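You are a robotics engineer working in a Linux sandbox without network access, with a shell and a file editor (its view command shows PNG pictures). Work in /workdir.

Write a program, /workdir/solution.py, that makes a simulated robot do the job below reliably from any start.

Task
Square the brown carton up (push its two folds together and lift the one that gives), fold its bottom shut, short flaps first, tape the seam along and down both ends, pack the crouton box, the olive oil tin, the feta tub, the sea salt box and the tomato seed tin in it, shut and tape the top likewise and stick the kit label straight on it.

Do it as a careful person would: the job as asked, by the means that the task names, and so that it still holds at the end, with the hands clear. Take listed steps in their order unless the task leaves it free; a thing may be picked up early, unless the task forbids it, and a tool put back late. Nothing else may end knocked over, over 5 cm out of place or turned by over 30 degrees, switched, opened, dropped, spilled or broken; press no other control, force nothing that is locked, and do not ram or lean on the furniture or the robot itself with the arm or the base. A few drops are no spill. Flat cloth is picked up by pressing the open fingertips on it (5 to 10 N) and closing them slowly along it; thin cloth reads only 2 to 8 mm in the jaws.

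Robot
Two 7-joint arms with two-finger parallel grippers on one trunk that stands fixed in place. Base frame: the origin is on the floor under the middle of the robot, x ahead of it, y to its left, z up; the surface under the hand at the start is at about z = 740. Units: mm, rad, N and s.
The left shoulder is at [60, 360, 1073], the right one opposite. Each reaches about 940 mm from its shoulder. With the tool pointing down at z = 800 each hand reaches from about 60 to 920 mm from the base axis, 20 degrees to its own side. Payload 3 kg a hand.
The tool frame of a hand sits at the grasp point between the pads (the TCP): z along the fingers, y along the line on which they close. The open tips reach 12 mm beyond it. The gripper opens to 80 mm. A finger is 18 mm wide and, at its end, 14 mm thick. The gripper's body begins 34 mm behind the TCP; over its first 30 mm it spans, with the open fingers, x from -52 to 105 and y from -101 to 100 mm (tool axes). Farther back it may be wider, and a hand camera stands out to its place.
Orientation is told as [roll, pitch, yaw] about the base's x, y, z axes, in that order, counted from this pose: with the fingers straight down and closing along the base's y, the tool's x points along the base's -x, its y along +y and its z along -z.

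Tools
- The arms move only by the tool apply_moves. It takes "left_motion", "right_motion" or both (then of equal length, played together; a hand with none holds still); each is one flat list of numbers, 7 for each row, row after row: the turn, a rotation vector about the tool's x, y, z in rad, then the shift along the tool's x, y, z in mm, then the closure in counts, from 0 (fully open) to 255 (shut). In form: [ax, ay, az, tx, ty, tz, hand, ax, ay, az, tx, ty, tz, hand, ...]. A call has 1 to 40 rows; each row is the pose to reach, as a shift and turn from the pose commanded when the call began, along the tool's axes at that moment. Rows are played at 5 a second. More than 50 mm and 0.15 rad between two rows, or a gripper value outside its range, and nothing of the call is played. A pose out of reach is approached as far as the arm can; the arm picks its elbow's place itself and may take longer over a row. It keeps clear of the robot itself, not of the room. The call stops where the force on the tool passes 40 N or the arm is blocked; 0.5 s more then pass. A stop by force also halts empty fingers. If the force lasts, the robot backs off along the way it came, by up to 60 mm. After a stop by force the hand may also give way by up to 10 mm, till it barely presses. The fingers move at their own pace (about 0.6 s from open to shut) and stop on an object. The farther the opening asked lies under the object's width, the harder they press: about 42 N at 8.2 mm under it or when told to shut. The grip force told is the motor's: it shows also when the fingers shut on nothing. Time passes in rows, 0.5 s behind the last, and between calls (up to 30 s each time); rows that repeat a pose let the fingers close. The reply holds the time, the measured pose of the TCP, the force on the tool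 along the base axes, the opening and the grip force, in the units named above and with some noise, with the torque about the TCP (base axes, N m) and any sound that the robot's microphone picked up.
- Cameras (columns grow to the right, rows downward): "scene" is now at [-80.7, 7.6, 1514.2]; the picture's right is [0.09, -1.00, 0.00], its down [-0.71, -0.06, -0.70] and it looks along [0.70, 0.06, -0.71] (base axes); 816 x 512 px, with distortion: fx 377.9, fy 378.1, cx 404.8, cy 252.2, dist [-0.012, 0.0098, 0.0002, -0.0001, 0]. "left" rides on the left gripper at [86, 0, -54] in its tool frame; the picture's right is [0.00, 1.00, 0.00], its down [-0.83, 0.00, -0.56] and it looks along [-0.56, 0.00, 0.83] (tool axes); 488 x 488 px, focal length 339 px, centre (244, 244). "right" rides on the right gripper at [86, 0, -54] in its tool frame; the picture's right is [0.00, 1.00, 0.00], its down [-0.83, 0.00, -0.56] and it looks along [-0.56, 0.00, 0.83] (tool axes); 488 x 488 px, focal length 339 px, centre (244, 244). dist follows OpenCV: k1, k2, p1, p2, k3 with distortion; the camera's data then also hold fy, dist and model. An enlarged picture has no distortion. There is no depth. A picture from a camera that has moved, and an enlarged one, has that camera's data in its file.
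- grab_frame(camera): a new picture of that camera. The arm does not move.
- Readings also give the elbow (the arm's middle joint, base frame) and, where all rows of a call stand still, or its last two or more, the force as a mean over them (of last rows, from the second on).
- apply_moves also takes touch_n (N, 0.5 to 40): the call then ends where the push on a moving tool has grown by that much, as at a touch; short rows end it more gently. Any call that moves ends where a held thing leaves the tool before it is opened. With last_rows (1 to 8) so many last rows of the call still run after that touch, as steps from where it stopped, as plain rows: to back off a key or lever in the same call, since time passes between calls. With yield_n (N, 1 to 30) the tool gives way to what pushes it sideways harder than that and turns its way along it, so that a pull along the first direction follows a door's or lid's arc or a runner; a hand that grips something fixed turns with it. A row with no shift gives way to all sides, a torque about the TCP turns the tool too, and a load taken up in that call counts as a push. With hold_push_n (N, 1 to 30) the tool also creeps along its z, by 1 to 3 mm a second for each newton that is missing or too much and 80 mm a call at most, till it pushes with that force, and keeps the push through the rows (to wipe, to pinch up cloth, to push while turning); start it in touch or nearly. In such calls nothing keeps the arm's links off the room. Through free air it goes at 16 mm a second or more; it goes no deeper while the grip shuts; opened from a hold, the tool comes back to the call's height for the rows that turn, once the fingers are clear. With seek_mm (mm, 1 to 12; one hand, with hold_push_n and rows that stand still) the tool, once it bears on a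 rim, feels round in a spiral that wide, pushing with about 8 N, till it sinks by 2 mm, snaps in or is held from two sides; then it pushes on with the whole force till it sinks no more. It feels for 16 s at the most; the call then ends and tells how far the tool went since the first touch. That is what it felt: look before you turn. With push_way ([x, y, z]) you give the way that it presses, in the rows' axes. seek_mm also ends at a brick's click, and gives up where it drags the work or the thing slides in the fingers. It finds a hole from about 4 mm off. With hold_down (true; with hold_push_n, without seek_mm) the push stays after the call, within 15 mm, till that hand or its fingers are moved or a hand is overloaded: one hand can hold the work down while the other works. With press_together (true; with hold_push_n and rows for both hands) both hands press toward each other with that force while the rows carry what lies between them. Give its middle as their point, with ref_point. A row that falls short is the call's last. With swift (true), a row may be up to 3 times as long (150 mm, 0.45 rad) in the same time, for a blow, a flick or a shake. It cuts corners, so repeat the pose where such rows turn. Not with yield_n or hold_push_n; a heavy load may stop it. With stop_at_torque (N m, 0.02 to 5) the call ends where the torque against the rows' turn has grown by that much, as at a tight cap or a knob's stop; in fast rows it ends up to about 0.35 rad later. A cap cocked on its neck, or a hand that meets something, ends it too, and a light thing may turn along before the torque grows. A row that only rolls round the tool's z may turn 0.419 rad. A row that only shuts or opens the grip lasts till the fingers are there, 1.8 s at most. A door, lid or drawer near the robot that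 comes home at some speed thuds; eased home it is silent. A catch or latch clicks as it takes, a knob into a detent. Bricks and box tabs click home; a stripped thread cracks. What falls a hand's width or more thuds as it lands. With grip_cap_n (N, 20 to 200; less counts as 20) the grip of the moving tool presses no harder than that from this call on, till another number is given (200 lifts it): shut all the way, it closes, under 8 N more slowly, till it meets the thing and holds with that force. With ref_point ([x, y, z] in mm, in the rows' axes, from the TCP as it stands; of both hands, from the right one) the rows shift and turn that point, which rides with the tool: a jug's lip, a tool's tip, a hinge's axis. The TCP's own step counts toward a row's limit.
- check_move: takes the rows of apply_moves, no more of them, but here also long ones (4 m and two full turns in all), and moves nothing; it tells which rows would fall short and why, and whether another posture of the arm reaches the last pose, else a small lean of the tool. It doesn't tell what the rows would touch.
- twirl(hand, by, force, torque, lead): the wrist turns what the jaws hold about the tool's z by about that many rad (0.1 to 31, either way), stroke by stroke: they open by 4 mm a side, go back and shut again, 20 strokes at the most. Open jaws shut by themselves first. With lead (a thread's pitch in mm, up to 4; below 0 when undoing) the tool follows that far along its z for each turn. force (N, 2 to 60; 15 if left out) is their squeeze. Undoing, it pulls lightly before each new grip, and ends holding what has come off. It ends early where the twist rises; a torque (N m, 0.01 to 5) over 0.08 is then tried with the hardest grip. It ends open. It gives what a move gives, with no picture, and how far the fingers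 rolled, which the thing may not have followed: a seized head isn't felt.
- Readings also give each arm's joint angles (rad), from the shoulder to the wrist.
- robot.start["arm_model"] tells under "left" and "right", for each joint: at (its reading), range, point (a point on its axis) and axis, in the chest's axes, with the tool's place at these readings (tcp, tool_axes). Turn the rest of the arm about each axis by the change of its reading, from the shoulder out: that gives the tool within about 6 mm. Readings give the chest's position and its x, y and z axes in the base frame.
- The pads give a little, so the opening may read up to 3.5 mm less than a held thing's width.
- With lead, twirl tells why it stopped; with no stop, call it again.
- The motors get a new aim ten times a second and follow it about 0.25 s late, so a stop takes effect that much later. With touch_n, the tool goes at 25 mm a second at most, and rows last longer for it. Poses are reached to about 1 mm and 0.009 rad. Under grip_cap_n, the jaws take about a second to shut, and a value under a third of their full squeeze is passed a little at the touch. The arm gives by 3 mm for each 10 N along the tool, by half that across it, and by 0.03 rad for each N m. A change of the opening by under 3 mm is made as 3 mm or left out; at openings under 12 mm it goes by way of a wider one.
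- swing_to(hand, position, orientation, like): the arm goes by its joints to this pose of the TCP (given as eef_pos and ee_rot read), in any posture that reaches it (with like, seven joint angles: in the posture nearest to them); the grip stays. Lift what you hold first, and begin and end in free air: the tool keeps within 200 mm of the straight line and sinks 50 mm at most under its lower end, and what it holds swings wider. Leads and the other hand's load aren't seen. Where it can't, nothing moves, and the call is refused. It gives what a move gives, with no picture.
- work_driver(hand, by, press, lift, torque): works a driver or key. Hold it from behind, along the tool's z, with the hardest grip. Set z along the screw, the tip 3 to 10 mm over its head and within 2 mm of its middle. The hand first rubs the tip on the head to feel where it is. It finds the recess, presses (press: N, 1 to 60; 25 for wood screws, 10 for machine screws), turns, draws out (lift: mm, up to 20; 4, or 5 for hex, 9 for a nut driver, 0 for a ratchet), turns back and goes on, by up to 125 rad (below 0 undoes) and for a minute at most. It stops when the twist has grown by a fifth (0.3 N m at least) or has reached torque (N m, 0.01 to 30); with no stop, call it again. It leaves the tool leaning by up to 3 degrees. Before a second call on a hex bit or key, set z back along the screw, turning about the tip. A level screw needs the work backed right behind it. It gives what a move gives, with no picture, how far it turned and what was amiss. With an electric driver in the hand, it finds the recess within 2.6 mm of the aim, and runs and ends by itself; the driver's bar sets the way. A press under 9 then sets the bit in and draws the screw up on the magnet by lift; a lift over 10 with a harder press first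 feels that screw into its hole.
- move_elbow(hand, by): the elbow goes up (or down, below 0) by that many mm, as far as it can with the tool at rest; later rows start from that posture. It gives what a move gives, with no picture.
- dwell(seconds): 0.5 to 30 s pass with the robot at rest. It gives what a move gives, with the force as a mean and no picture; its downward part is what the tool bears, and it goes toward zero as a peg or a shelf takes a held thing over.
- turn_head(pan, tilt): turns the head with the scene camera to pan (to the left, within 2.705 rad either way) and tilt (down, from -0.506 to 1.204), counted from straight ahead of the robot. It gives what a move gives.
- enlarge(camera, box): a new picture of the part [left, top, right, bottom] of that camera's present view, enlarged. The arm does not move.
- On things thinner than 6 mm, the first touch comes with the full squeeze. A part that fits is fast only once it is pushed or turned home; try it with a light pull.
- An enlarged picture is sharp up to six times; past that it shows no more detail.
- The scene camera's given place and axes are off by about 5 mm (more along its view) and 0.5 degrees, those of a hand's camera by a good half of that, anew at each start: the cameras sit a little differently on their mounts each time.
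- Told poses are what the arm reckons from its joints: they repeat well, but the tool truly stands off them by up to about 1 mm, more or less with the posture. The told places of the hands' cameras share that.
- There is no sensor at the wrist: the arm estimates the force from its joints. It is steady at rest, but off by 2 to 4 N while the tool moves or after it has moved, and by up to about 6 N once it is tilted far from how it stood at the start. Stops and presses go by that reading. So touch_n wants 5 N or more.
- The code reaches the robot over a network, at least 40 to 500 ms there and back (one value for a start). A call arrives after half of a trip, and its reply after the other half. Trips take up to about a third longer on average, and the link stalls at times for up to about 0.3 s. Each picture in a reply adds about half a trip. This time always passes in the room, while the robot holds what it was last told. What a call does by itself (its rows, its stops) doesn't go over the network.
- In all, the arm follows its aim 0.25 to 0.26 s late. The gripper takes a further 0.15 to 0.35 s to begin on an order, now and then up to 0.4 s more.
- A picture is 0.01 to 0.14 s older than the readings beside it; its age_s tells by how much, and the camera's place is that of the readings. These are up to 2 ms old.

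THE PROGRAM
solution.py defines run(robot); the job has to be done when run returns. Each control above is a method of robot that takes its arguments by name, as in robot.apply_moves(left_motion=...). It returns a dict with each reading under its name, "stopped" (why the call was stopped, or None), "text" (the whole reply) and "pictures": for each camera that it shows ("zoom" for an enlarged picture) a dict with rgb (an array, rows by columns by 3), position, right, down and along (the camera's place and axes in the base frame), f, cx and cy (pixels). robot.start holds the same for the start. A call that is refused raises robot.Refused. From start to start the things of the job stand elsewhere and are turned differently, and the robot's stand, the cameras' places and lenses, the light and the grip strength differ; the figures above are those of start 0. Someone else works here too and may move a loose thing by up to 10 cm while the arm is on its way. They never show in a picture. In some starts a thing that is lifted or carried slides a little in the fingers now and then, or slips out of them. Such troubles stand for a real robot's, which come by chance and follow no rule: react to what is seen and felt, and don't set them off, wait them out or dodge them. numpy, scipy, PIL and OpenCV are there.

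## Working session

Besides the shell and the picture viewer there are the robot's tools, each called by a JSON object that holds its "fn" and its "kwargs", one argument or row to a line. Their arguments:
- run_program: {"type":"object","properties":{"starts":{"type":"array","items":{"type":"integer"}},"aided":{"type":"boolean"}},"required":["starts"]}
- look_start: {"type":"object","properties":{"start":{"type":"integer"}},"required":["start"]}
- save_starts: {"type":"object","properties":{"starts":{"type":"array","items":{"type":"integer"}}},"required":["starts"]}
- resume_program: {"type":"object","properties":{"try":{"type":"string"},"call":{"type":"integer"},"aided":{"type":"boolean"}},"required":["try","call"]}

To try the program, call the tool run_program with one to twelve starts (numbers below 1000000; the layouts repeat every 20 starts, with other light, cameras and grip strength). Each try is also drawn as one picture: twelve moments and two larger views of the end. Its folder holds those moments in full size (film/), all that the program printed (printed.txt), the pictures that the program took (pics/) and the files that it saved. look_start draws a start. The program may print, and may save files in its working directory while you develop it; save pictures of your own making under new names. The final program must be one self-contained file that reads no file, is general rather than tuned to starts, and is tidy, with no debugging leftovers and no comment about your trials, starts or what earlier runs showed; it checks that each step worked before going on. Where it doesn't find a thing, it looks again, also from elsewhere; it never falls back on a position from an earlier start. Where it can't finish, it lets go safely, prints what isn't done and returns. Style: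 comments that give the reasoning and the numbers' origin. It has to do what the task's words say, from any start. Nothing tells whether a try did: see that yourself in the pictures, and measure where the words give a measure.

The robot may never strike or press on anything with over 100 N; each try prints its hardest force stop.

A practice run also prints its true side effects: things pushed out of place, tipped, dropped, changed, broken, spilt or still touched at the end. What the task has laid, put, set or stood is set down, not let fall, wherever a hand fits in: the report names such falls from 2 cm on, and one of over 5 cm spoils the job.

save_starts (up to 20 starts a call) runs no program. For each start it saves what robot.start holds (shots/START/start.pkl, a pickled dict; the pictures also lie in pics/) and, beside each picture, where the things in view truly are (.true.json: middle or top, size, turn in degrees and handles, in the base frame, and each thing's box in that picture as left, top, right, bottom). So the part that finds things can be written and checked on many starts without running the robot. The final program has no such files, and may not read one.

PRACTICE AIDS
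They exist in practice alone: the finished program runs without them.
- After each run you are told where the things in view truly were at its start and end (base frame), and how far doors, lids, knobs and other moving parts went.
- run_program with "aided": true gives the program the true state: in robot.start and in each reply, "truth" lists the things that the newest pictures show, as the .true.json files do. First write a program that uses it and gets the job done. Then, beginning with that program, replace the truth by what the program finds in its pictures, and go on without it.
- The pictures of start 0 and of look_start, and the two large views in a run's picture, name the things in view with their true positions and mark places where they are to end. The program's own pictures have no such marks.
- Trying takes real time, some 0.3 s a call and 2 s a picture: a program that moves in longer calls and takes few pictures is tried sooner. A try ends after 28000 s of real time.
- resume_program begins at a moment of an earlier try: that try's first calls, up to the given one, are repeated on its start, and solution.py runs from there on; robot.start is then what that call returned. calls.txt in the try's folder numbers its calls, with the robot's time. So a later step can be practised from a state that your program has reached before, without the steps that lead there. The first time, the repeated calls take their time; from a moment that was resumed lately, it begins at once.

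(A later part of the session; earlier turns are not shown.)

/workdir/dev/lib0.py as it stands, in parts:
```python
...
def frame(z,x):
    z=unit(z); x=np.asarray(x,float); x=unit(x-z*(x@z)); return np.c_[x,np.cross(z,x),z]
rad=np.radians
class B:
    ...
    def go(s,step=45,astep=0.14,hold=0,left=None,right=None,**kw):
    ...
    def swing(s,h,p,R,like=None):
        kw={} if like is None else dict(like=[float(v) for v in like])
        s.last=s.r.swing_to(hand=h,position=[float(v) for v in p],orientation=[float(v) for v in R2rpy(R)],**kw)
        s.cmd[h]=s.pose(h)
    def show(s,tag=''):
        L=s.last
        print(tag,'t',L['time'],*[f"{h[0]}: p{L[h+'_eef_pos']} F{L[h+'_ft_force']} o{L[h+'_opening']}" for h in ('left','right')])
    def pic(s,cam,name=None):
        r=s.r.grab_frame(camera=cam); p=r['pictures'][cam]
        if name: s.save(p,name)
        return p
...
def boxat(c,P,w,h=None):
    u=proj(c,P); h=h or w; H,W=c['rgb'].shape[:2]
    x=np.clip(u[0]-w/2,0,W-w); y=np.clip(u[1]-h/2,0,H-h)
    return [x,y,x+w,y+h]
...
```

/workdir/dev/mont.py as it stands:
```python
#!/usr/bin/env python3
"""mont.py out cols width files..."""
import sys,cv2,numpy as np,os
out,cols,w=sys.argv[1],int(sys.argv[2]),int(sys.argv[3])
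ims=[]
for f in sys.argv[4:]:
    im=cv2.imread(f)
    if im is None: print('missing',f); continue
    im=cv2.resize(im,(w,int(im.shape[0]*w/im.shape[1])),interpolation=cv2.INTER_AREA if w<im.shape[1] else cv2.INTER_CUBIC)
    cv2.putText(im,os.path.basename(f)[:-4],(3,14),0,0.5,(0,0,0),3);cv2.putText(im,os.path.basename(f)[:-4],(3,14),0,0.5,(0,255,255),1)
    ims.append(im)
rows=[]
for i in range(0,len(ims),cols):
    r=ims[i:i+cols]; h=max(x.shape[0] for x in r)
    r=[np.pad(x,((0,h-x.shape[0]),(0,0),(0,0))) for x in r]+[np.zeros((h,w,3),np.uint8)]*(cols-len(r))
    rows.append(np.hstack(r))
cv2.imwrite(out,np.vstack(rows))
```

View /tmp/a.png

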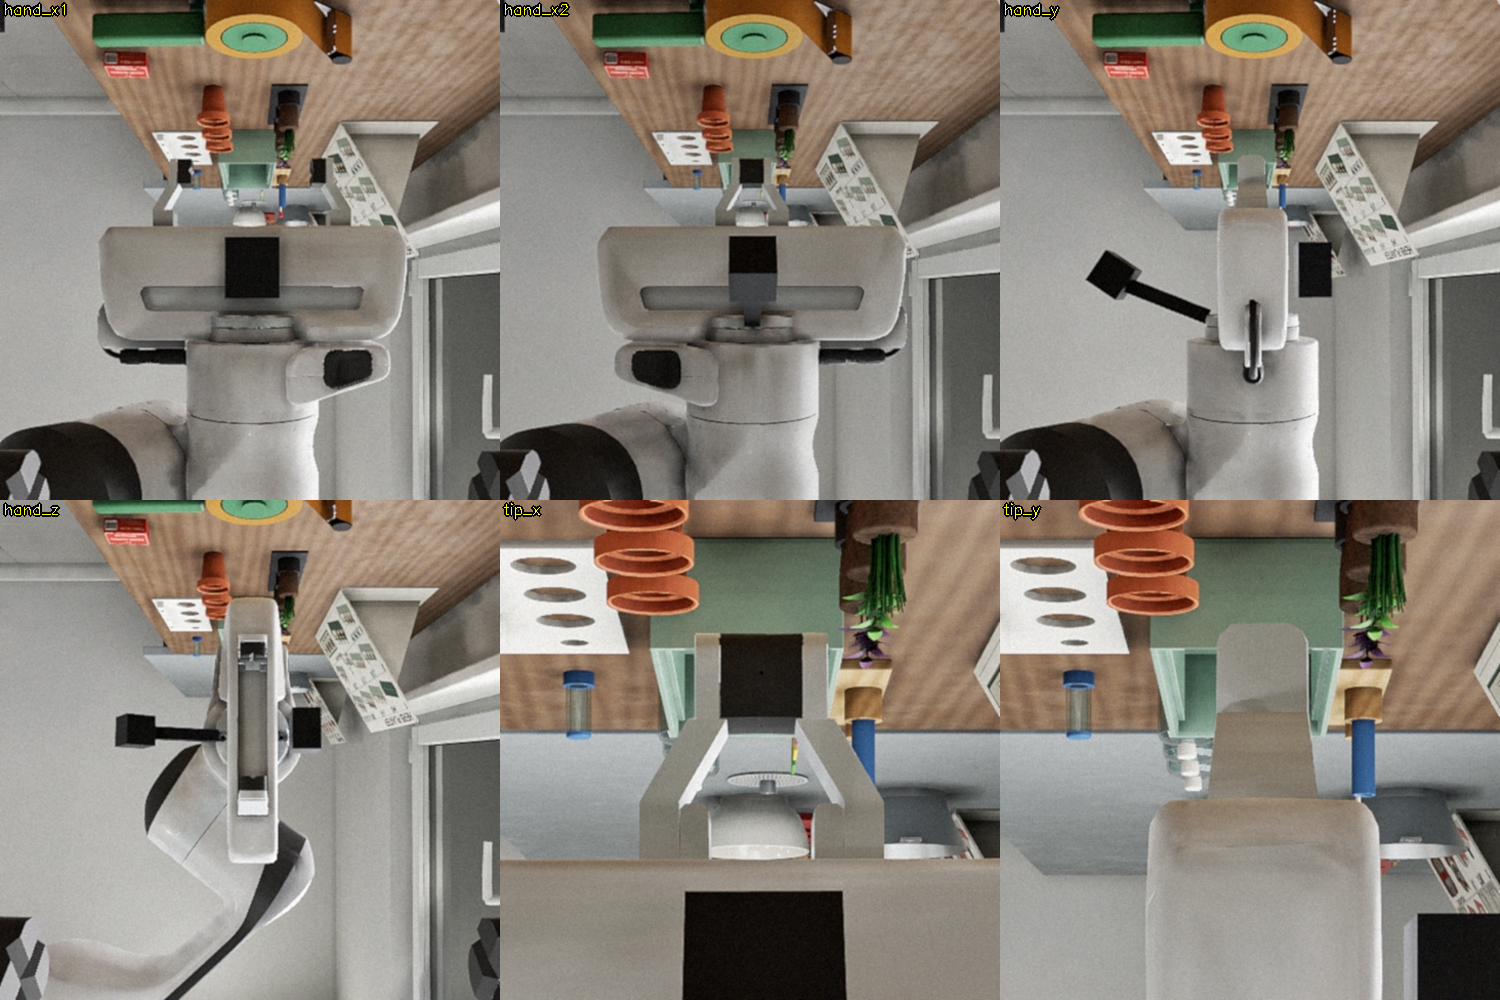

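View /tmp/b.png

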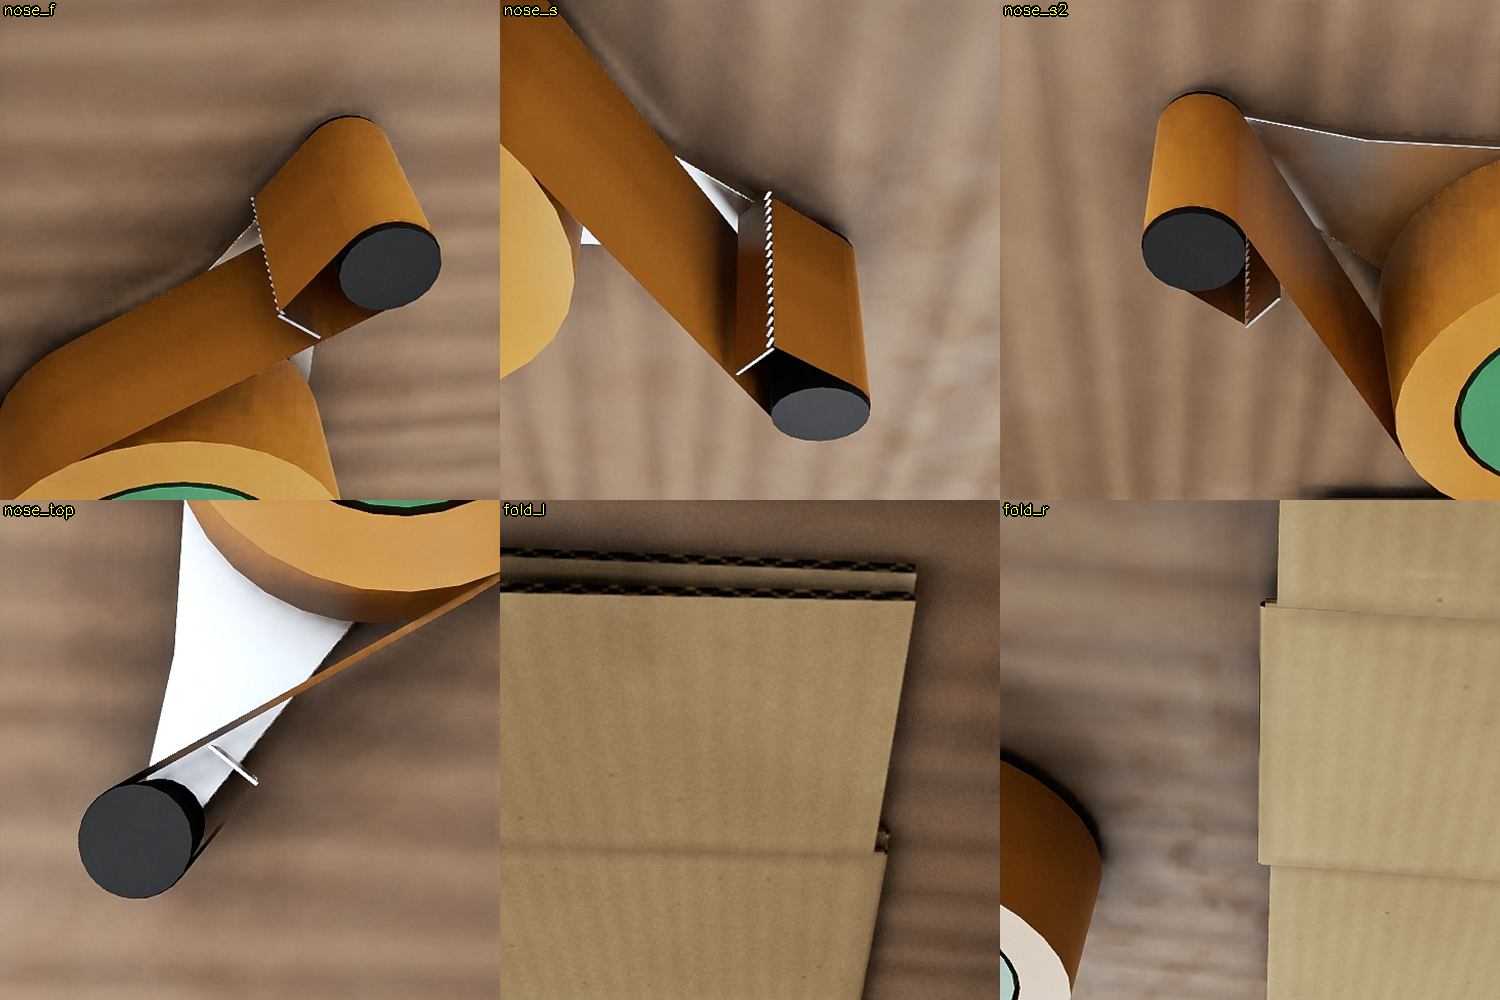

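```bash
cd /workdir; cat > dev/vt.py <<'EOF'
import numpy as np, cv2, pickle, json, glob
def load(f):
    if f.endswith('.pkl'): return pickle.load(open(f,'rb'))
    c=json.load(open(f[:-4]+'.json')); c['rgb']=cv2.imread(f)[...,::-1]; return c
def proj(c,P):
    d=np.asarray(P,float)-np.array(c['position']); z=d@np.array(c['along'])
    x=(d@np.array(c['right']))/z; y=(d@np.array(c['down']))/z
    if 'dist' in c:
        k1,k2,p1,p2,k3=c['dist']; r2=x*x+y*y; k=1+k1*r2+k2*r2*r2+k3*r2**3
        x,y=x*k+2*p1*x*y+p2*(r2+2*x*x),y*k+p1*(r2+2*y*y)+2*p2*x*y
    return np.stack([c['cx']+c['f']*x,c['cy']+c.get('fy',c['f'])*y],-1)
def ray(c,uv):
    return np.array(c['along'])+np.array(c['right'])*(uv[0]-c['cx'])/c['f']+np.array(c['down'])*(uv[1]-c['cy'])/c['f']
def onz(c,uv,z):
    d=ray(c,uv); p=np.array(c['position']); return p+d*(z-p[2])/d[2]
def tri(obs):
    A=np.zeros((3,3)); b=np.zeros(3)
    for c,uv in obs:
        d=ray(c,uv); d/=np.linalg.norm(d); M=np.eye(3)-np.outer(d,d); A+=M; b+=M@np.array(c['position'])
    P=np.linalg.solve(A,b); return P.round(1),[np.round(proj(c,P)-uv,1) for c,uv in obs]
def rect(c,o,ex,ey,u0,u1,v0,v1,s=3,grid=20):
    U,V=np.meshgrid(np.arange(u0,u1,1/s),np.arange(v0,v1,1/s))
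    P=np.array(o,float)+U[...,None]*np.array(ex,float)+V[...,None]*np.array(ey,float)
    m=proj(c,P).astype(np.float32)
    im=cv2.remap(np.ascontiguousarray(c['rgb'][...,::-1]),m[...,0],m[...,1],cv2.INTER_CUBIC)
    if grid:
        ov=im.copy()
        for u in np.arange(np.ceil(u0/grid)*grid,u1,grid):
            x=int((u-u0)*s); cv2.line(ov,(x,0),(x,im.shape[0]),(255,255,0),1); cv2.putText(im,str(int(u)),(x+1,10),0,0.35,(0,255,255),1); cv2.putText(ov,str(int(u)),(x+1,10),0,0.35,(0,255,255),1)
        for v in np.arange(np.ceil(v0/grid)*grid,v1,grid):
            y=int((v-v0)*s); cv2.line(ov,(0,y),(im.shape[1],y),(255,255,0),1); cv2.putText(im,str(int(v)),(1,y-1),0,0.35,(0,255,255),1); cv2.putText(ov,str(int(v)),(1,y-1),0,0.35,(0,255,255),1)
        im=cv2.addWeighted(im,0.7,ov,0.3,0)
    return im
EOF
cd dev; python3 -c "
from vt import *
A='../runs/002_start4/';Bb='../runs/003_start4/'
k=488/500
top=load(A+'gun_topz.pkl');s1=load(A+'gun_s1.pkl');s2=load(A+'gun_s2.pkl')
nf,ns,ns2,nt=[load(Bb+f'nose_{x}.pkl') for x in ('f','s','s2','top')]
def o(c,x,y): return (c,np.array([x,y])*k)
print('roller top',tri([o(nf,390,265),o(ns,320,414),o(ns2,192,251),o(nt,135,341)]))
print('blade tip',tri([o(nf,279,315),o(ns,273,349),o(ns2,247,324),o(nt,257,283)]))
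print('blade root',tri([o(nf,320,337),o(ns,237,374),o(ns2,280,298),o(nt,211,246)]))
print('knob',tri([o(top,270,319),o(s1,198,314),o(s2,314,291)]))
im=rect(top,[0,0,794],[1,0,0],[0,-1,0],280,620,330,480,s=3.5)
im2=rect(nt,[0,0,794],[1,0,0],[0,-1,0],500,620,380,470,s=1190/120,grid=10)
cv2.imwrite('/tmp/a.png',np.vstack([im[:,:1190],im2[200:750,:1190]]))
h=load(Bb+'hand_y.pkl');h2=load(Bb+'hand_x2.pkl')
cv2.imwrite('/tmp/b.png',np.hstack([rect(h,[480,-150,1000],[-1,0,0],[0,0,-1],-120,120,-220,30,s=2.5),rect(h2,[480,-150,1000],[-1,0,0],[0,0,-1],-120,120,-220,30,s=2.5)]))
"
```

```text
roller top (array([ 591.8, -450.3,  800. ]), [array([-7.9, -2.5]), array([-3.9,  1.6]), array([-12.5,   2.5]), array([ -8.5, -10.9])])
blade tip (array([ 579.8, -425.8,  799.3]), [array([-7.3, -4.3]), array([-6.2,  2.4]), array([-13. ,   3.5]), array([ -9. , -12.6])])
blade root (array([ 572.1, -435.3,  799.6]), [array([-8.7, -4.1]), array([-5.2,  3.3]), array([-13.9,   2.3]), array([ -9.7, -13.5])])
knob (array([ 484.5, -393.7,  802.7]), [array([-0.1, -5.1]), array([-5.2,  0.7]), array([-0.5, -0.3])])
```

View /tmp/a.png

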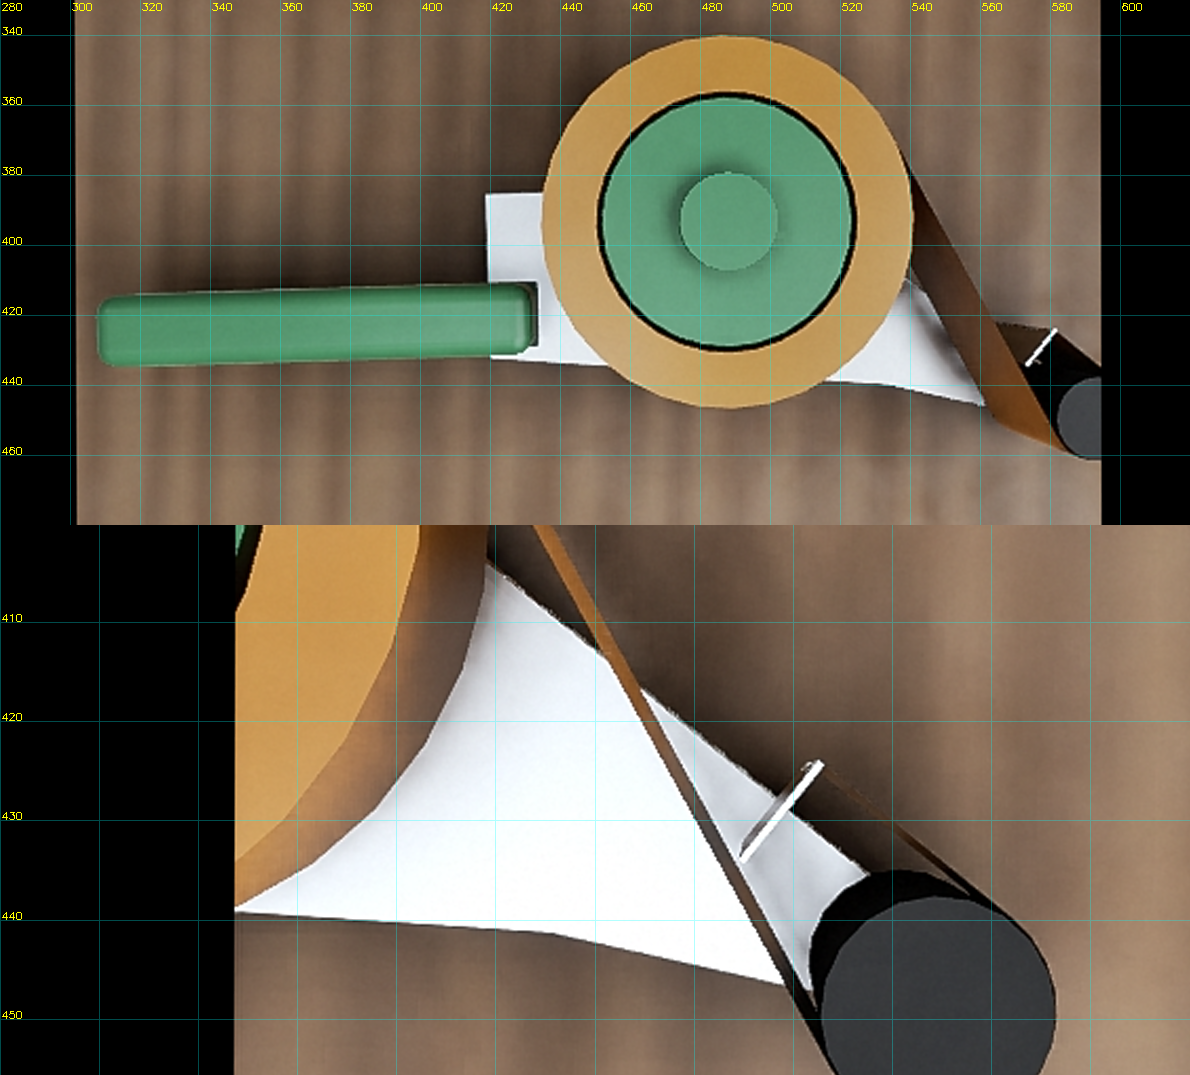

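View /tmp/b.png

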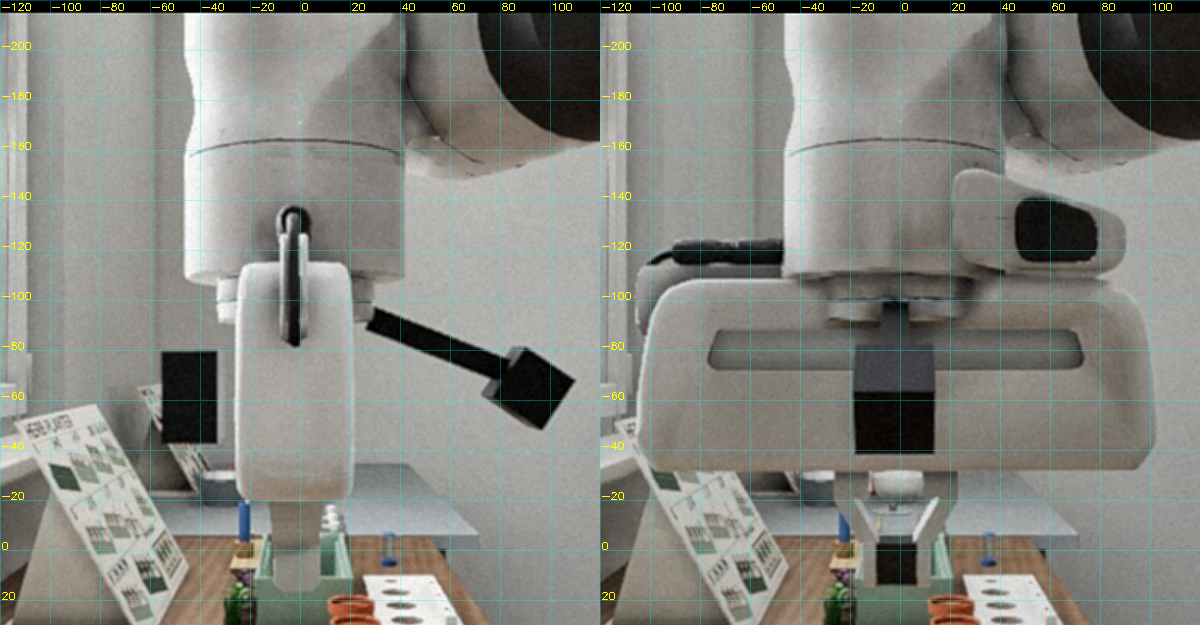

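```bash
cd /workdir
cat >> dev/lib0.py <<'EOF'
def angles(b,tag=''):
    T=b.last.get('truth') or []
    if isinstance(T,dict): T=T.get('things',T)
    out=[]
    for t in T:
        if 'now' in t: out.append(t['name'].replace('brown carton ','')+f"={t['now']:.0f}")
        elif t['name']=='brown carton': out.append(f"C{t['centre']} yaw{t['yaw']} tilt{t['tilt']}")
    print('   ',tag,'; '.join(sorted(out)))
def snap(b,name,P,w=300,h=188,cam='scene'):
    if not hasattr(b,'sc'): b.sc=b.pic('scene')
    b.last_saved=b.last
    r=b.r.enlarge(camera='scene',box=[int(v) for v in boxat(b.sc,P,w,h)])
    b.n+=1; cv2.imwrite(f's{b.n:02d}_{name}.png',r['pictures']['zoom']['rgb'][...,::-1])
    b.last=r; b.show(name); angles(b)
EOF
cat > dev/e3.py <<'EOF'
def run(robot):
    b=B(robot)
    X=419
    def Rl(phi): return frame([0,-np.sin(phi),-np.cos(phi)],[0,1,0])
    def Rr(phi): return frame([0,np.sin(phi),-np.cos(phi)],[0,-1,0])
    c=np.array([-9,0,8.])
    L=lambda y,z,phi:(np.array([X,y,z])-Rl(phi)@c,Rl(phi),255)
    Rt=lambda y,z,phi:(np.array([X,y,z])-Rr(phi)@c,Rr(phi),255)
    b.go(left=L(135,900,rad(10)),right=Rt(-297,900,rad(10)))
    b.go(left=L(135,770,rad(10)),right=Rt(-297,770,rad(10)))
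    C=[X,-80,800]
    snap(b,'above',C)
    b.go(left=L(135,730,rad(10)),step=5,touch_n=6); b.show('ltouch')
    b.go(right=Rt(-297,730,rad(10)),step=5,touch_n=6); b.show('rtouch')
    b.go(left=L(135,748.5,rad(10)),right=Rt(-297,748.5,rad(10)),hold=2); b.show()
    b.go(left=L(126,748.5,rad(10)),right=Rt(-289,748.5,rad(10)),step=3,hold=2); b.show()
    for y in (-287,-285,-283,-281):
        b.go(right=Rt(y,748.5,rad(10)),hold=2); b.show(y)
    snap(b,'pressed',C)
    for th in (5,10,20,30,45,60,75):
        t=rad(th); r=166
        b.go(right=Rt(-115-r*np.cos(t),743+r*np.sin(t),rad(10+th*0.5)),step=8,hold=2)
        snap(b,f'th{th}',C)
    b.go(right=Rt(-330,950,rad(30)),step=10,hold=2)
    snap(b,'released',C)
    robot.dwell(seconds=10)
    snap(b,'released10',C)
EOF
cat dev/lib0.py dev/e3.py > solution.py
```

```text
(no output)
```

{"fn": "run_program", "kwargs": {
  "starts": [4],
  "aided": true
}}

```text
start 4: the program crashed; ended at 4 s after 4 calls; force stops 0; side effects: none; picture: runs/004_start4/film.png
truly, at the start (base frame, mm): crouton box middle [308.0, 208.0, 760.0], turned 171.0 degrees; brown carton inside top [374.0, 5.0, 828.0], turned -90.0 degrees; olive oil tin middle [323.0, 390.0, 756.0], turned 52.0 degrees; feta tub middle [449.0, 220.0, 758.0], turned -157.0 degrees; sea salt box middle [461.0, 337.0, 756.0], turned -136.0 degrees; tomato seed tin middle [303.0, -574.0, 751.0], turned -4.0 degrees; kit label middle [554.0, 250.0, 815.0], turned -90.0 degrees; leaflet middle [793.0, -110.0, 873.0], turned -90.0 degrees; brown carton back top flap middle [513.0, -165.0, 752.0], turned to 0.0 degrees (shut 90.0, open 0.0); label feeder middle [580.0, 250.0, 777.0], turned -90.0 degrees; brown carton back wall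 middle [419.0, -165.0, 752.0], turned to 178.0 degrees (shut 90.0, open 0.0); brown carton front top flap middle [513.0, 5.0, 742.0], turned to 0.0 degrees (shut 90.0, open 0.0); brown carton left top flap middle [509.0, 40.0, 749.0], turned to 0.0 degrees (shut 90.0, open 0.0); brown carton left wall middle [419.0, 40.0, 749.0], turned to 2.0 degrees (shut 90.0, open 0.0); green tape gun middle [448.0, -406.0, 769.0], turned 2.0 degrees; brown carton back bottom flap middle [325.0, -165.0, 752.0], turned to 0.0 degrees (shut 90.0, open 0.0)
truly, at the end (base frame, mm): brown carton middle [419.0, 5.0, 742.0], turned -90.0 degrees; crouton box middle [308.0, 208.0, 760.0], turned 171.0 degrees; brown carton inside top [374.0, 5.0, 828.0], turned -90.0 degrees; olive oil tin middle [323.0, 390.0, 756.0], turned 52.0 degrees; feta tub middle [449.0, 220.0, 758.0], turned -157.0 degrees; sea salt box middle [461.0, 337.0, 756.0], turned -136.0 degrees; tomato seed tin middle [303.0, -574.0, 751.0], turned -4.0 degrees; kit label middle [554.0, 250.0, 815.0], turned -90.0 degrees; brown carton left wall middle [419.0, 40.0, 749.0], turned to 2.0 degrees (shut 90.0, open 0.0); green tape gun middle [448.0, -406.0, 769.0], turned 2.0 degrees; brown carton right wall middle [419.0, -200.0, 745.0], turned to 2.0 degrees (shut 90.0, open 0.0); brown carton left bottom flap middle [329.0, 40.0, 749.0], turned to 0.0 degrees (shut 90.0, open 0.0); brown carton left top flap middle [509.0, 40.0, 749.0], turned to 0.0 degrees (shut 90.0, open 0.0); brown carton right bottom flap middle [329.0, -200.0, 745.0], turned to -0.0 degrees (shut 90.0, open 0.0); brown carton right top flap middle [509.0, -200.0, 745.0], turned to -0.0 degrees (shut 90.0, open 0.0); brown carton back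 wall middle [419.0, -165.0, 752.0], turned to 178.0 degrees (shut 90.0, open 0.0)
truly, parts that move: brown carton back top flap turns from 90 (shut) to 0 (open) degrees: 0 at the start, 0 to 0 on the way, 0 at the end; brown carton back wall turns from 90 (shut) to 0 (open) degrees: 178 at the start, 178 to 178 on the way, 178 at the end; brown carton front top flap turns from 90 (shut) to 0 (open) degrees: 0 at the start, 0 to 0 on the way, 0 at the end; brown carton left top flap turns from 90 (shut) to 0 (open) degrees: 0 at the start, 0 to 0 on the way, 0 at the end; brown carton left wall turns from 90 (shut) to 0 (open) degrees: 2 at the start, 2 to 2 on the way, 2 at the end; brown carton back bottom flap turns from 90 (shut) to 0 (open) degrees: 0 at the start, 0 to 0 on the way, 0 at the end; brown carton left bottom flap turns from 90 (shut) to 0 (open) degrees: 0 at the start, 0 to 0 on the way, 0 at the end; brown carton front bottom flap turns from 90 (shut) to 0 (open) degrees: 0 at the start, 0 to 0 on the way, 0 at the end
Traceback (most recent call last):
  File "solution.py", line 115, in run
    snap(b,'above',C)
    ~~~~^^^^^^^^^^^^^
  File "solution.py", line 103, in snap
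    b.last=r; b.show(name); angles(b)
              ~~~~~~^^^^^^
  File "solution.py", line 59, in show
    print(tag,'t',L['time'],*[f"{h[0]}: p{L[h+'_eef_pos']} F{L[h+'_ft_force']} o{L[h+'_opening']}" for h in ('left','right')])
                  ~^^^^^^^^
KeyError: 'time'
```

```bash
cd /workdir/runs/004*; ../../dev/mont.py /tmp/a.png 4 400 s[0-9]*.png
```

```text
(no output)
```

View /tmp/a.png

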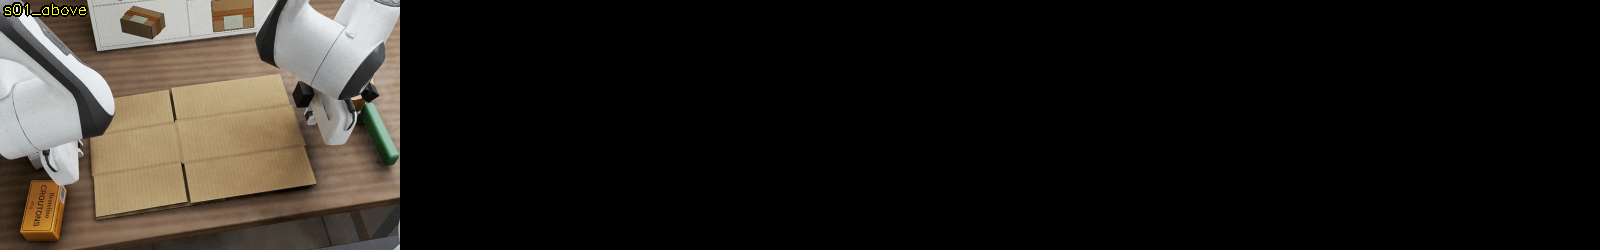

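```bash
cd /workdir; python3 - <<'EOF'
s=open('dev/lib0.py').read()
s=s.replace("b.last=r; b.show(name); angles(b)","b.show(name); angles(r)").replace("T=b.last.get('truth') or []","T=b.get('truth') or []")
open('dev/lib0.py','w').write(s)
s=open('dev/e3.py').read()
s=s.replace("def Rr(phi): return frame([0,np.sin(phi),-np.cos(phi)],[0,-1,0])","def Rr(phi): return frame([0,np.sin(phi),-np.cos(phi)],[0,1,0])").replace("-Rr(phi)@c","-Rr(phi)@(c*[-1,1,1])")
open('dev/e3.py','w').write(s)
EOF
cat dev/lib0.py dev/e3.py > solution.py
```

```text
(no output)
```

{"fn": "run_program", "kwargs": {
  "starts": [4],
  "aided": true
}}

```text
start 4: the program ran to its end; ended at 45 s after 31 calls; force stops 0; side effects: none; picture: runs/005_start4/film.png
truly, at the start (base frame, mm): crouton box middle [308.0, 208.0, 760.0], turned 171.0 degrees; brown carton inside top [374.0, 5.0, 828.0], turned -90.0 degrees; olive oil tin middle [323.0, 390.0, 756.0], turned 52.0 degrees; feta tub middle [449.0, 220.0, 758.0], turned -157.0 degrees; sea salt box middle [461.0, 337.0, 756.0], turned -136.0 degrees; tomato seed tin middle [303.0, -574.0, 751.0], turned -4.0 degrees; kit label middle [554.0, 250.0, 815.0], turned -90.0 degrees; leaflet middle [793.0, -110.0, 873.0], turned -90.0 degrees; brown carton back top flap middle [513.0, -165.0, 752.0], turned to 0.0 degrees (shut 90.0, open 0.0); label feeder middle [580.0, 250.0, 777.0], turned -90.0 degrees; brown carton back wall middle [419.0, -165.0, 752.0], turned to 178.0 degrees (shut 90.0, open 0.0); brown carton front top flap middle [513.0, 5.0, 742.0], turned to 0.0 degrees (shut 90.0, open 0.0); brown carton left top flap middle [509.0, 40.0, 749.0], turned to 0.0 degrees (shut 90.0, open 0.0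); brown carton left wall middle [419.0, 40.0, 749.0], turned to 2.0 degrees (shut 90.0, open 0.0); green tape gun middle [448.0, -406.0, 769.0], turned 2.0 degrees; brown carton back bottom flap middle [325.0, -165.0, 752.0], turned to 0.0 degrees (shut 90.0, open 0.0)
truly, at the end (base frame, mm): brown carton middle [418.0, -2.0, 742.0], turned -90.0 degrees; crouton box middle [308.0, 208.0, 760.0], turned 171.0 degrees; brown carton inside top [374.0, -2.0, 829.0], turned -90.0 degrees; olive oil tin middle [323.0, 390.0, 756.0], turned 52.0 degrees; feta tub middle [449.0, 220.0, 758.0], turned -157.0 degrees; sea salt box middle [461.0, 337.0, 756.0], turned -136.0 degrees; tomato seed tin middle [303.0, -574.0, 751.0], turned -4.0 degrees; kit label middle [554.0, 250.0, 815.0], turned -90.0 degrees; brown carton left wall middle [419.0, 33.0, 749.0], turned to 2.4 degrees (shut 90.0, open 0.0); brown carton left bottom flap middle [329.0, 34.0, 749.0], turned to 0.0 degrees (shut 90.0, open 0.0); brown carton left top flap middle [508.0, 33.0, 749.0], turned to 0.0 degrees (shut 90.0, open 0.0); brown carton front bottom flap middle [325.0, -1.0, 742.0], turned to -0.0 degrees (shut 90.0, open 0.0); brown carton front top flap middle [512.0, -2.0, 742.0], turned to 0.0 degrees (shut 90.0, open 0.0); green tape gun middle [448.0, -406.0, 769.0], turned 2.0 degrees; label feeder middle [580.0, 250.0, 777.0], turned -90.0 degrees; brown carton back wall middle [418.0, -172.0, 753.0], turned to 177.6 degrees (shut 90.0, open 0.0)
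truly, parts that move: brown carton back top flap turns from 90 (shut) to 0 (open) degrees: 0 at the start, 0 to 0 on the way, 0 at the end; brown carton back wall turns from 90 (shut) to 0 (open) degrees: 178 at the start, 143.1 to 178 on the way, 177.6 at the end; brown carton front top flap turns from 90 (shut) to 0 (open) degrees: 0 at the start, 0 to 0 on the way, 0 at the end; brown carton left top flap turns from 90 (shut) to 0 (open) degrees: 0 at the start, 0 to 0 on the way, 0 at the end; brown carton left wall turns from 90 (shut) to 0 (open) degrees: 2 at the start, 2 to 36.9 on the way, 2.4 at the end; brown carton back bottom flap turns from 90 (shut) to 0 (open) degrees: 0 at the start, 0 to 0 on the way, 0 at the end; brown carton left bottom flap turns from 90 (shut) to 0 (open) degrees: 0 at the start, 0 to 0 on the way, 0 at the end; brown carton front bottom flap turns from 90 (shut) to 0 (open) degrees: 0 at the start, 0 to 0 on the way, -0 at the end
1.3, 6.2, 1.5] o0.0 r: p[420.0, -292.9, 763.3] F[0.0, -6.9, -1.6] o0.0
     C[419.0, 8.0, 744.0] yaw-90.0 tilt1; back top flap=0; back wall=178; front top flap=0; left bottom flap=0; left top flap=0; left wall=2; right bottom flap=-0
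th10 t 18.9 l: p[419.1, 139.1, 754.3] F[-0.2, 8.8, 1.1] o0.0 r: p[419.5, -291.5, 778.1] F[-0.3, -8.5, -1.9] o0.0
     C[419.0, 9.0, 749.0] yaw-90.0 tilt3; back wall=178; front bottom flap=0; front top flap=0; left bottom flap=0; left top flap=0; left wall=2; right bottom flap=-0
th20 t 20.8 l: p[419.1, 141.4, 754.4] F[0.1, 15.3, 1.2] o0.0 r: p[420.2, -287.1, 805.6] F[0.1, -15.9, -1.0] o0.0
     C[419.0, 12.0, 757.0] yaw-90.0 tilt7; back wall=178; front bottom flap=-0; front top flap=0; left bottom flap=0; left top flap=0; left wall=2; right bottom flap=-0
th30 t 22.8 l: p[419.3, 144.3, 754.4] F[-1.2, 21.2, 3.0] o0.0 r: p[420.5, -277.9, 831.6] F[0.6, -20.8, 2.0] o0.0
     C[420.0, 16.0, 766.0] yaw-90.0 tilt12; back wall=178; front bottom flap=-0; front top flap=0; left bottom flap=0; left top flap=0; left wall=2; right bottom flap=-0
th45 t 25.1 l: p[419.2, 136.3, 754.3] F[0.0, 0.5, -0.1] o0.0 r: p[419.8, -244.6, 862.2] F[-0.5, -2.2, 0.4] o0.0
     C[419.0, 9.0, 774.0] yaw-90.0 tilt16; back bottom flap=0; back top flap=0; back wall=164; front top flap=-0; left bottom flap=0; left top flap=0; left wall=16; right bottom flap=-0
th60 t 27.4 l: p[419.0, 137.2, 754.0] F[-0.4, 0.7, -0.4] o0.0 r: p[419.5, -210.4, 887.3] F[0.9, -5.2, -0.1] o0.0
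     C[419.0, 7.0, 767.0] yaw-90.0 tilt12; back bottom flap=0; back top flap=0; back wall=143; left bottom flap=0; left top flap=0; left wall=37; right bottom flap=-0; right top flap=-0
th75 t 29.7 l: p[418.9, 136.2, 754.5] F[-1.2, -0.8, 0.5] o0.0 r: p[419.5, -169.6, 901.5] F[-0.4, -1.8, -1.3] o0.0
     C[418.0, 13.0, 791.0] yaw-90.0 tilt24; back bottom flap=0; back top flap=0; back wall=156; left top flap=0; left wall=24; right bottom flap=0; right top flap=0; right wall=24
released t 34.4 l: p[418.9, 136.1, 754.4] F[0.0, -0.9, -0.2] o0.0 r: p[419.4, -341.7, 952.1] F[-0.1, 0.4, -0.8] o0.0
     C[418.0, -2.0, 742.0] yaw-90.0 tilt0; back wall=178; front bottom flap=-0; front top flap=0; left bottom flap=0; left top flap=0; left wall=2
released10 t 34.4 l: p[418.9, 136.1, 754.4] F[0.0, -0.9, -0.2] o0.0 r: p[419.4, -341.7, 952.1] F[-0.1, 0.4, -0.8] o0.0
     C[418.0, -2.0, 742.0] yaw-90.0 tilt0; back wall=178; front bottom flap=-0; front top flap=0; left bottom flap=0; left top flap=0; left wall=2
```

```bash
cd /workdir/runs/005*; ../../dev/mont.py /tmp/a.png 4 400 s[0-9]*.png
```

```text
(no output)
```

View /tmp/a.png

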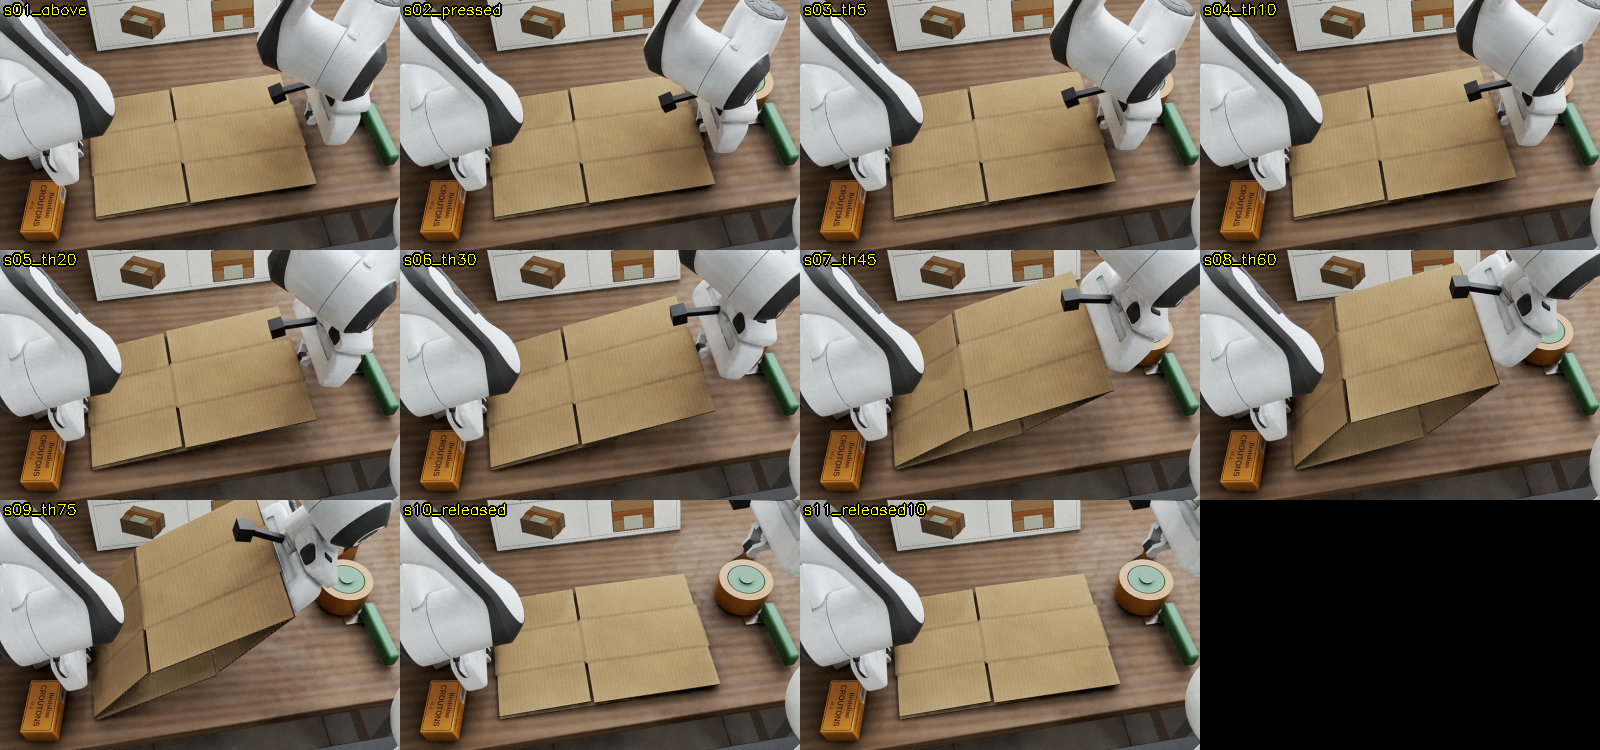

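```bash
cd /workdir; head -12 runs/005*/printed.txt | cut -c1-170; cat > dev/e4.py <<'EOF'
def run(robot):
    b=B(robot)
    X=400
    def Rl(phi): return frame([0,-np.sin(phi),-np.cos(phi)],[0,1,0])
    def Rr(phi): return frame([0,np.sin(phi),-np.cos(phi)],[-1,0,0])
    c=np.array([-9,0,8.])
    L=lambda y,z,phi:(np.array([X,y,z])-Rl(phi)@c,Rl(phi),255)
    op=50; g=255*(1-op/80)
    # the fold lies at the outer pad
    Rt=lambda y,z,phi,d=3:(np.array([X,y,z])-Rr(phi)@np.array([0,-op/2,d]),Rr(phi),g)
    ph=rad(12)
    b.go(left=L(135,900,rad(10)),right=Rt(-297,900,ph))
    b.go(left=L(135,770,rad(10)),right=Rt(-297,770,ph))
    C=[X,-50,830]
    b.go(left=L(132,748,rad(10)),right=Rt(-294,753,ph),step=10,hold=2); b.show()
    b.go(left=L(125,748,rad(10)),right=Rt(-281,753,ph),step=3,hold=2); b.show()
    snap(b,'pressed',C)
    def arc(th,r=172,ph=ph,d=3): t=rad(th); return Rt(-113-r*np.cos(t),746+r*np.sin(t),ph,d)
    for th in (10,20,30,45,60,75):
        b.go(right=arc(th,170,rad(12+th*0.3)),step=8,hold=2)
        snap(b,f'th{th}',C)
    b.go(right=arc(75,164,rad(35)),step=8,hold=2); snap(b,'down',C)
    b.go(left=L(150,760,rad(10)),step=10);b.go(left=L(250,950,rad(10)))
    snap(b,'leftgone',C)
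    b.go(right=arc(90,164,rad(35)),step=8,hold=2); snap(b,'th90',C)
    b.go(right=arc(105,164,rad(30)),step=8,hold=2); snap(b,'th105',C)
    b.go(right=arc(120,164,rad(25)),step=8,hold=2); snap(b,'th120',C)
    for th in (110,100,90,80,70,60,50):
        b.go(right=arc(th,185,rad(25)),step=8,hold=2); snap(b,f'back{th}',C)
    b.go(right=([X,-330,1000],None),step=10,hold=2)
    snap(b,'released',C)
    b.last=robot.dwell(seconds=20)
    snap(b,'released20',C)
EOF
python3 - <<'EOF'
s=open('/workdir/dev/lib0.py').read()
s=s.replace("""        if 'now' in t: out.append(t['name'].replace('brown carton ','')+f"={t['now']:.0f}")""","""        if 'now' in t:
            if abs(t['now'])>0.5: out.append(''.join(w[0] for w in t['name'].split()[2:])+f"={t['now']:.0f}")""")
s=s.replace("""f"{h[0]}: p{L[h+'_eef_pos']} F{L[h+'_ft_force']} o{L[h+'_opening']}\"""","""f"{h[0]}:{' '.join('%.0f'%v for v in L[h+'_eef_pos'])} F {' '.join('%.0f'%v for v in L[h+'_ft_force'])} o{L[h+'_opening']:.0f}\"""")
s=s.replace("""f"C{t['centre']} yaw{t['yaw']} tilt{t['tilt']}\"""","""f"C {' '.join('%.0f'%v for v in t['centre'])} y{t['yaw']:.0f} t{t['tilt']}\"""")
open('/workdir/dev/lib0.py','w').write(s)
EOF
cat dev/lib0.py dev/e4.py > solution.py
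```

```text
above t 4.3 l: p[418.4, 146.0, 775.9] F[-0.2, -0.1, 0.4] o0.0 r: p[419.1, -308.0, 775.9] F[-0.3, -0.8, -0.8] o0.0
     C[419.0, 5.0, 742.0] yaw-90.0 tilt0; back top flap=0; back wall=178; front bottom flap=0; left bottom flap=0; left top flap=0; left wall=2; right bottom flap=-0
STOP stopped in row 7 (left hand): the force on the tool changed by as much as was asked; the commanded pose now lies on the row's line, as far along as the tool got
ltouch t 6.5 l: p[418.5, 145.2, 753.5] F[0.4, -0.9, 0.1] o0.0 r: p[418.7, -307.8, 776.3] F[0.4, 0.6, 0.0] o0.0
STOP stopped in row 6 (right hand): the force on the tool changed by as much as was asked; the commanded pose now lies on the row's line, as far along as the tool got
rtouch t 8.4 l: p[418.5, 145.1, 753.7] F[-0.4, -0.4, 0.6] o0.0 r: p[418.3, -307.7, 753.7] F[-0.7, -1.2, 0.6] o0.0
 t 9.5 l: p[418.6, 145.3, 754.8] F[0.1, -0.3, -0.2] o0.0 r: p[419.4, -307.7, 754.7] F[-0.1, 0.9, -0.5] o0.0
 t 11.1 l: p[419.1, 136.1, 754.5] F[1.2, -0.9, 1.5] o0.0 r: p[419.8, -299.3, 754.6] F[0.4, -0.7, -0.3] o0.0
-287 t 12.3 l: p[419.2, 136.0, 754.5] F[1.2, -0.9, 1.5] o0.0 r: p[419.2, -297.1, 754.7] F[-0.5, -0.6, -1.0] o0.0
-285 t 13.5 l: p[419.2, 136.2, 754.5] F[1.4, -0.4, 1.3] o0.0 r: p[419.6, -295.3, 754.9] F[-0.3, -0.1, -3.4] o0.0
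-283 t 14.7 l: p[419.3, 137.0, 754.6] F[1.1, 2.3, 1.3] o0.0 r: p[420.0, -294.3, 754.9] F[-0.1, -1.7, -2.9] o0.0
-281 t 15.8 l: p[419.0, 138.0, 754.2] F[1.2, 5.4, 1.3] o0.0 r: p[419.5, -293.2, 754.9] F[-0.4, -4.4, -0.8] o0.0
```

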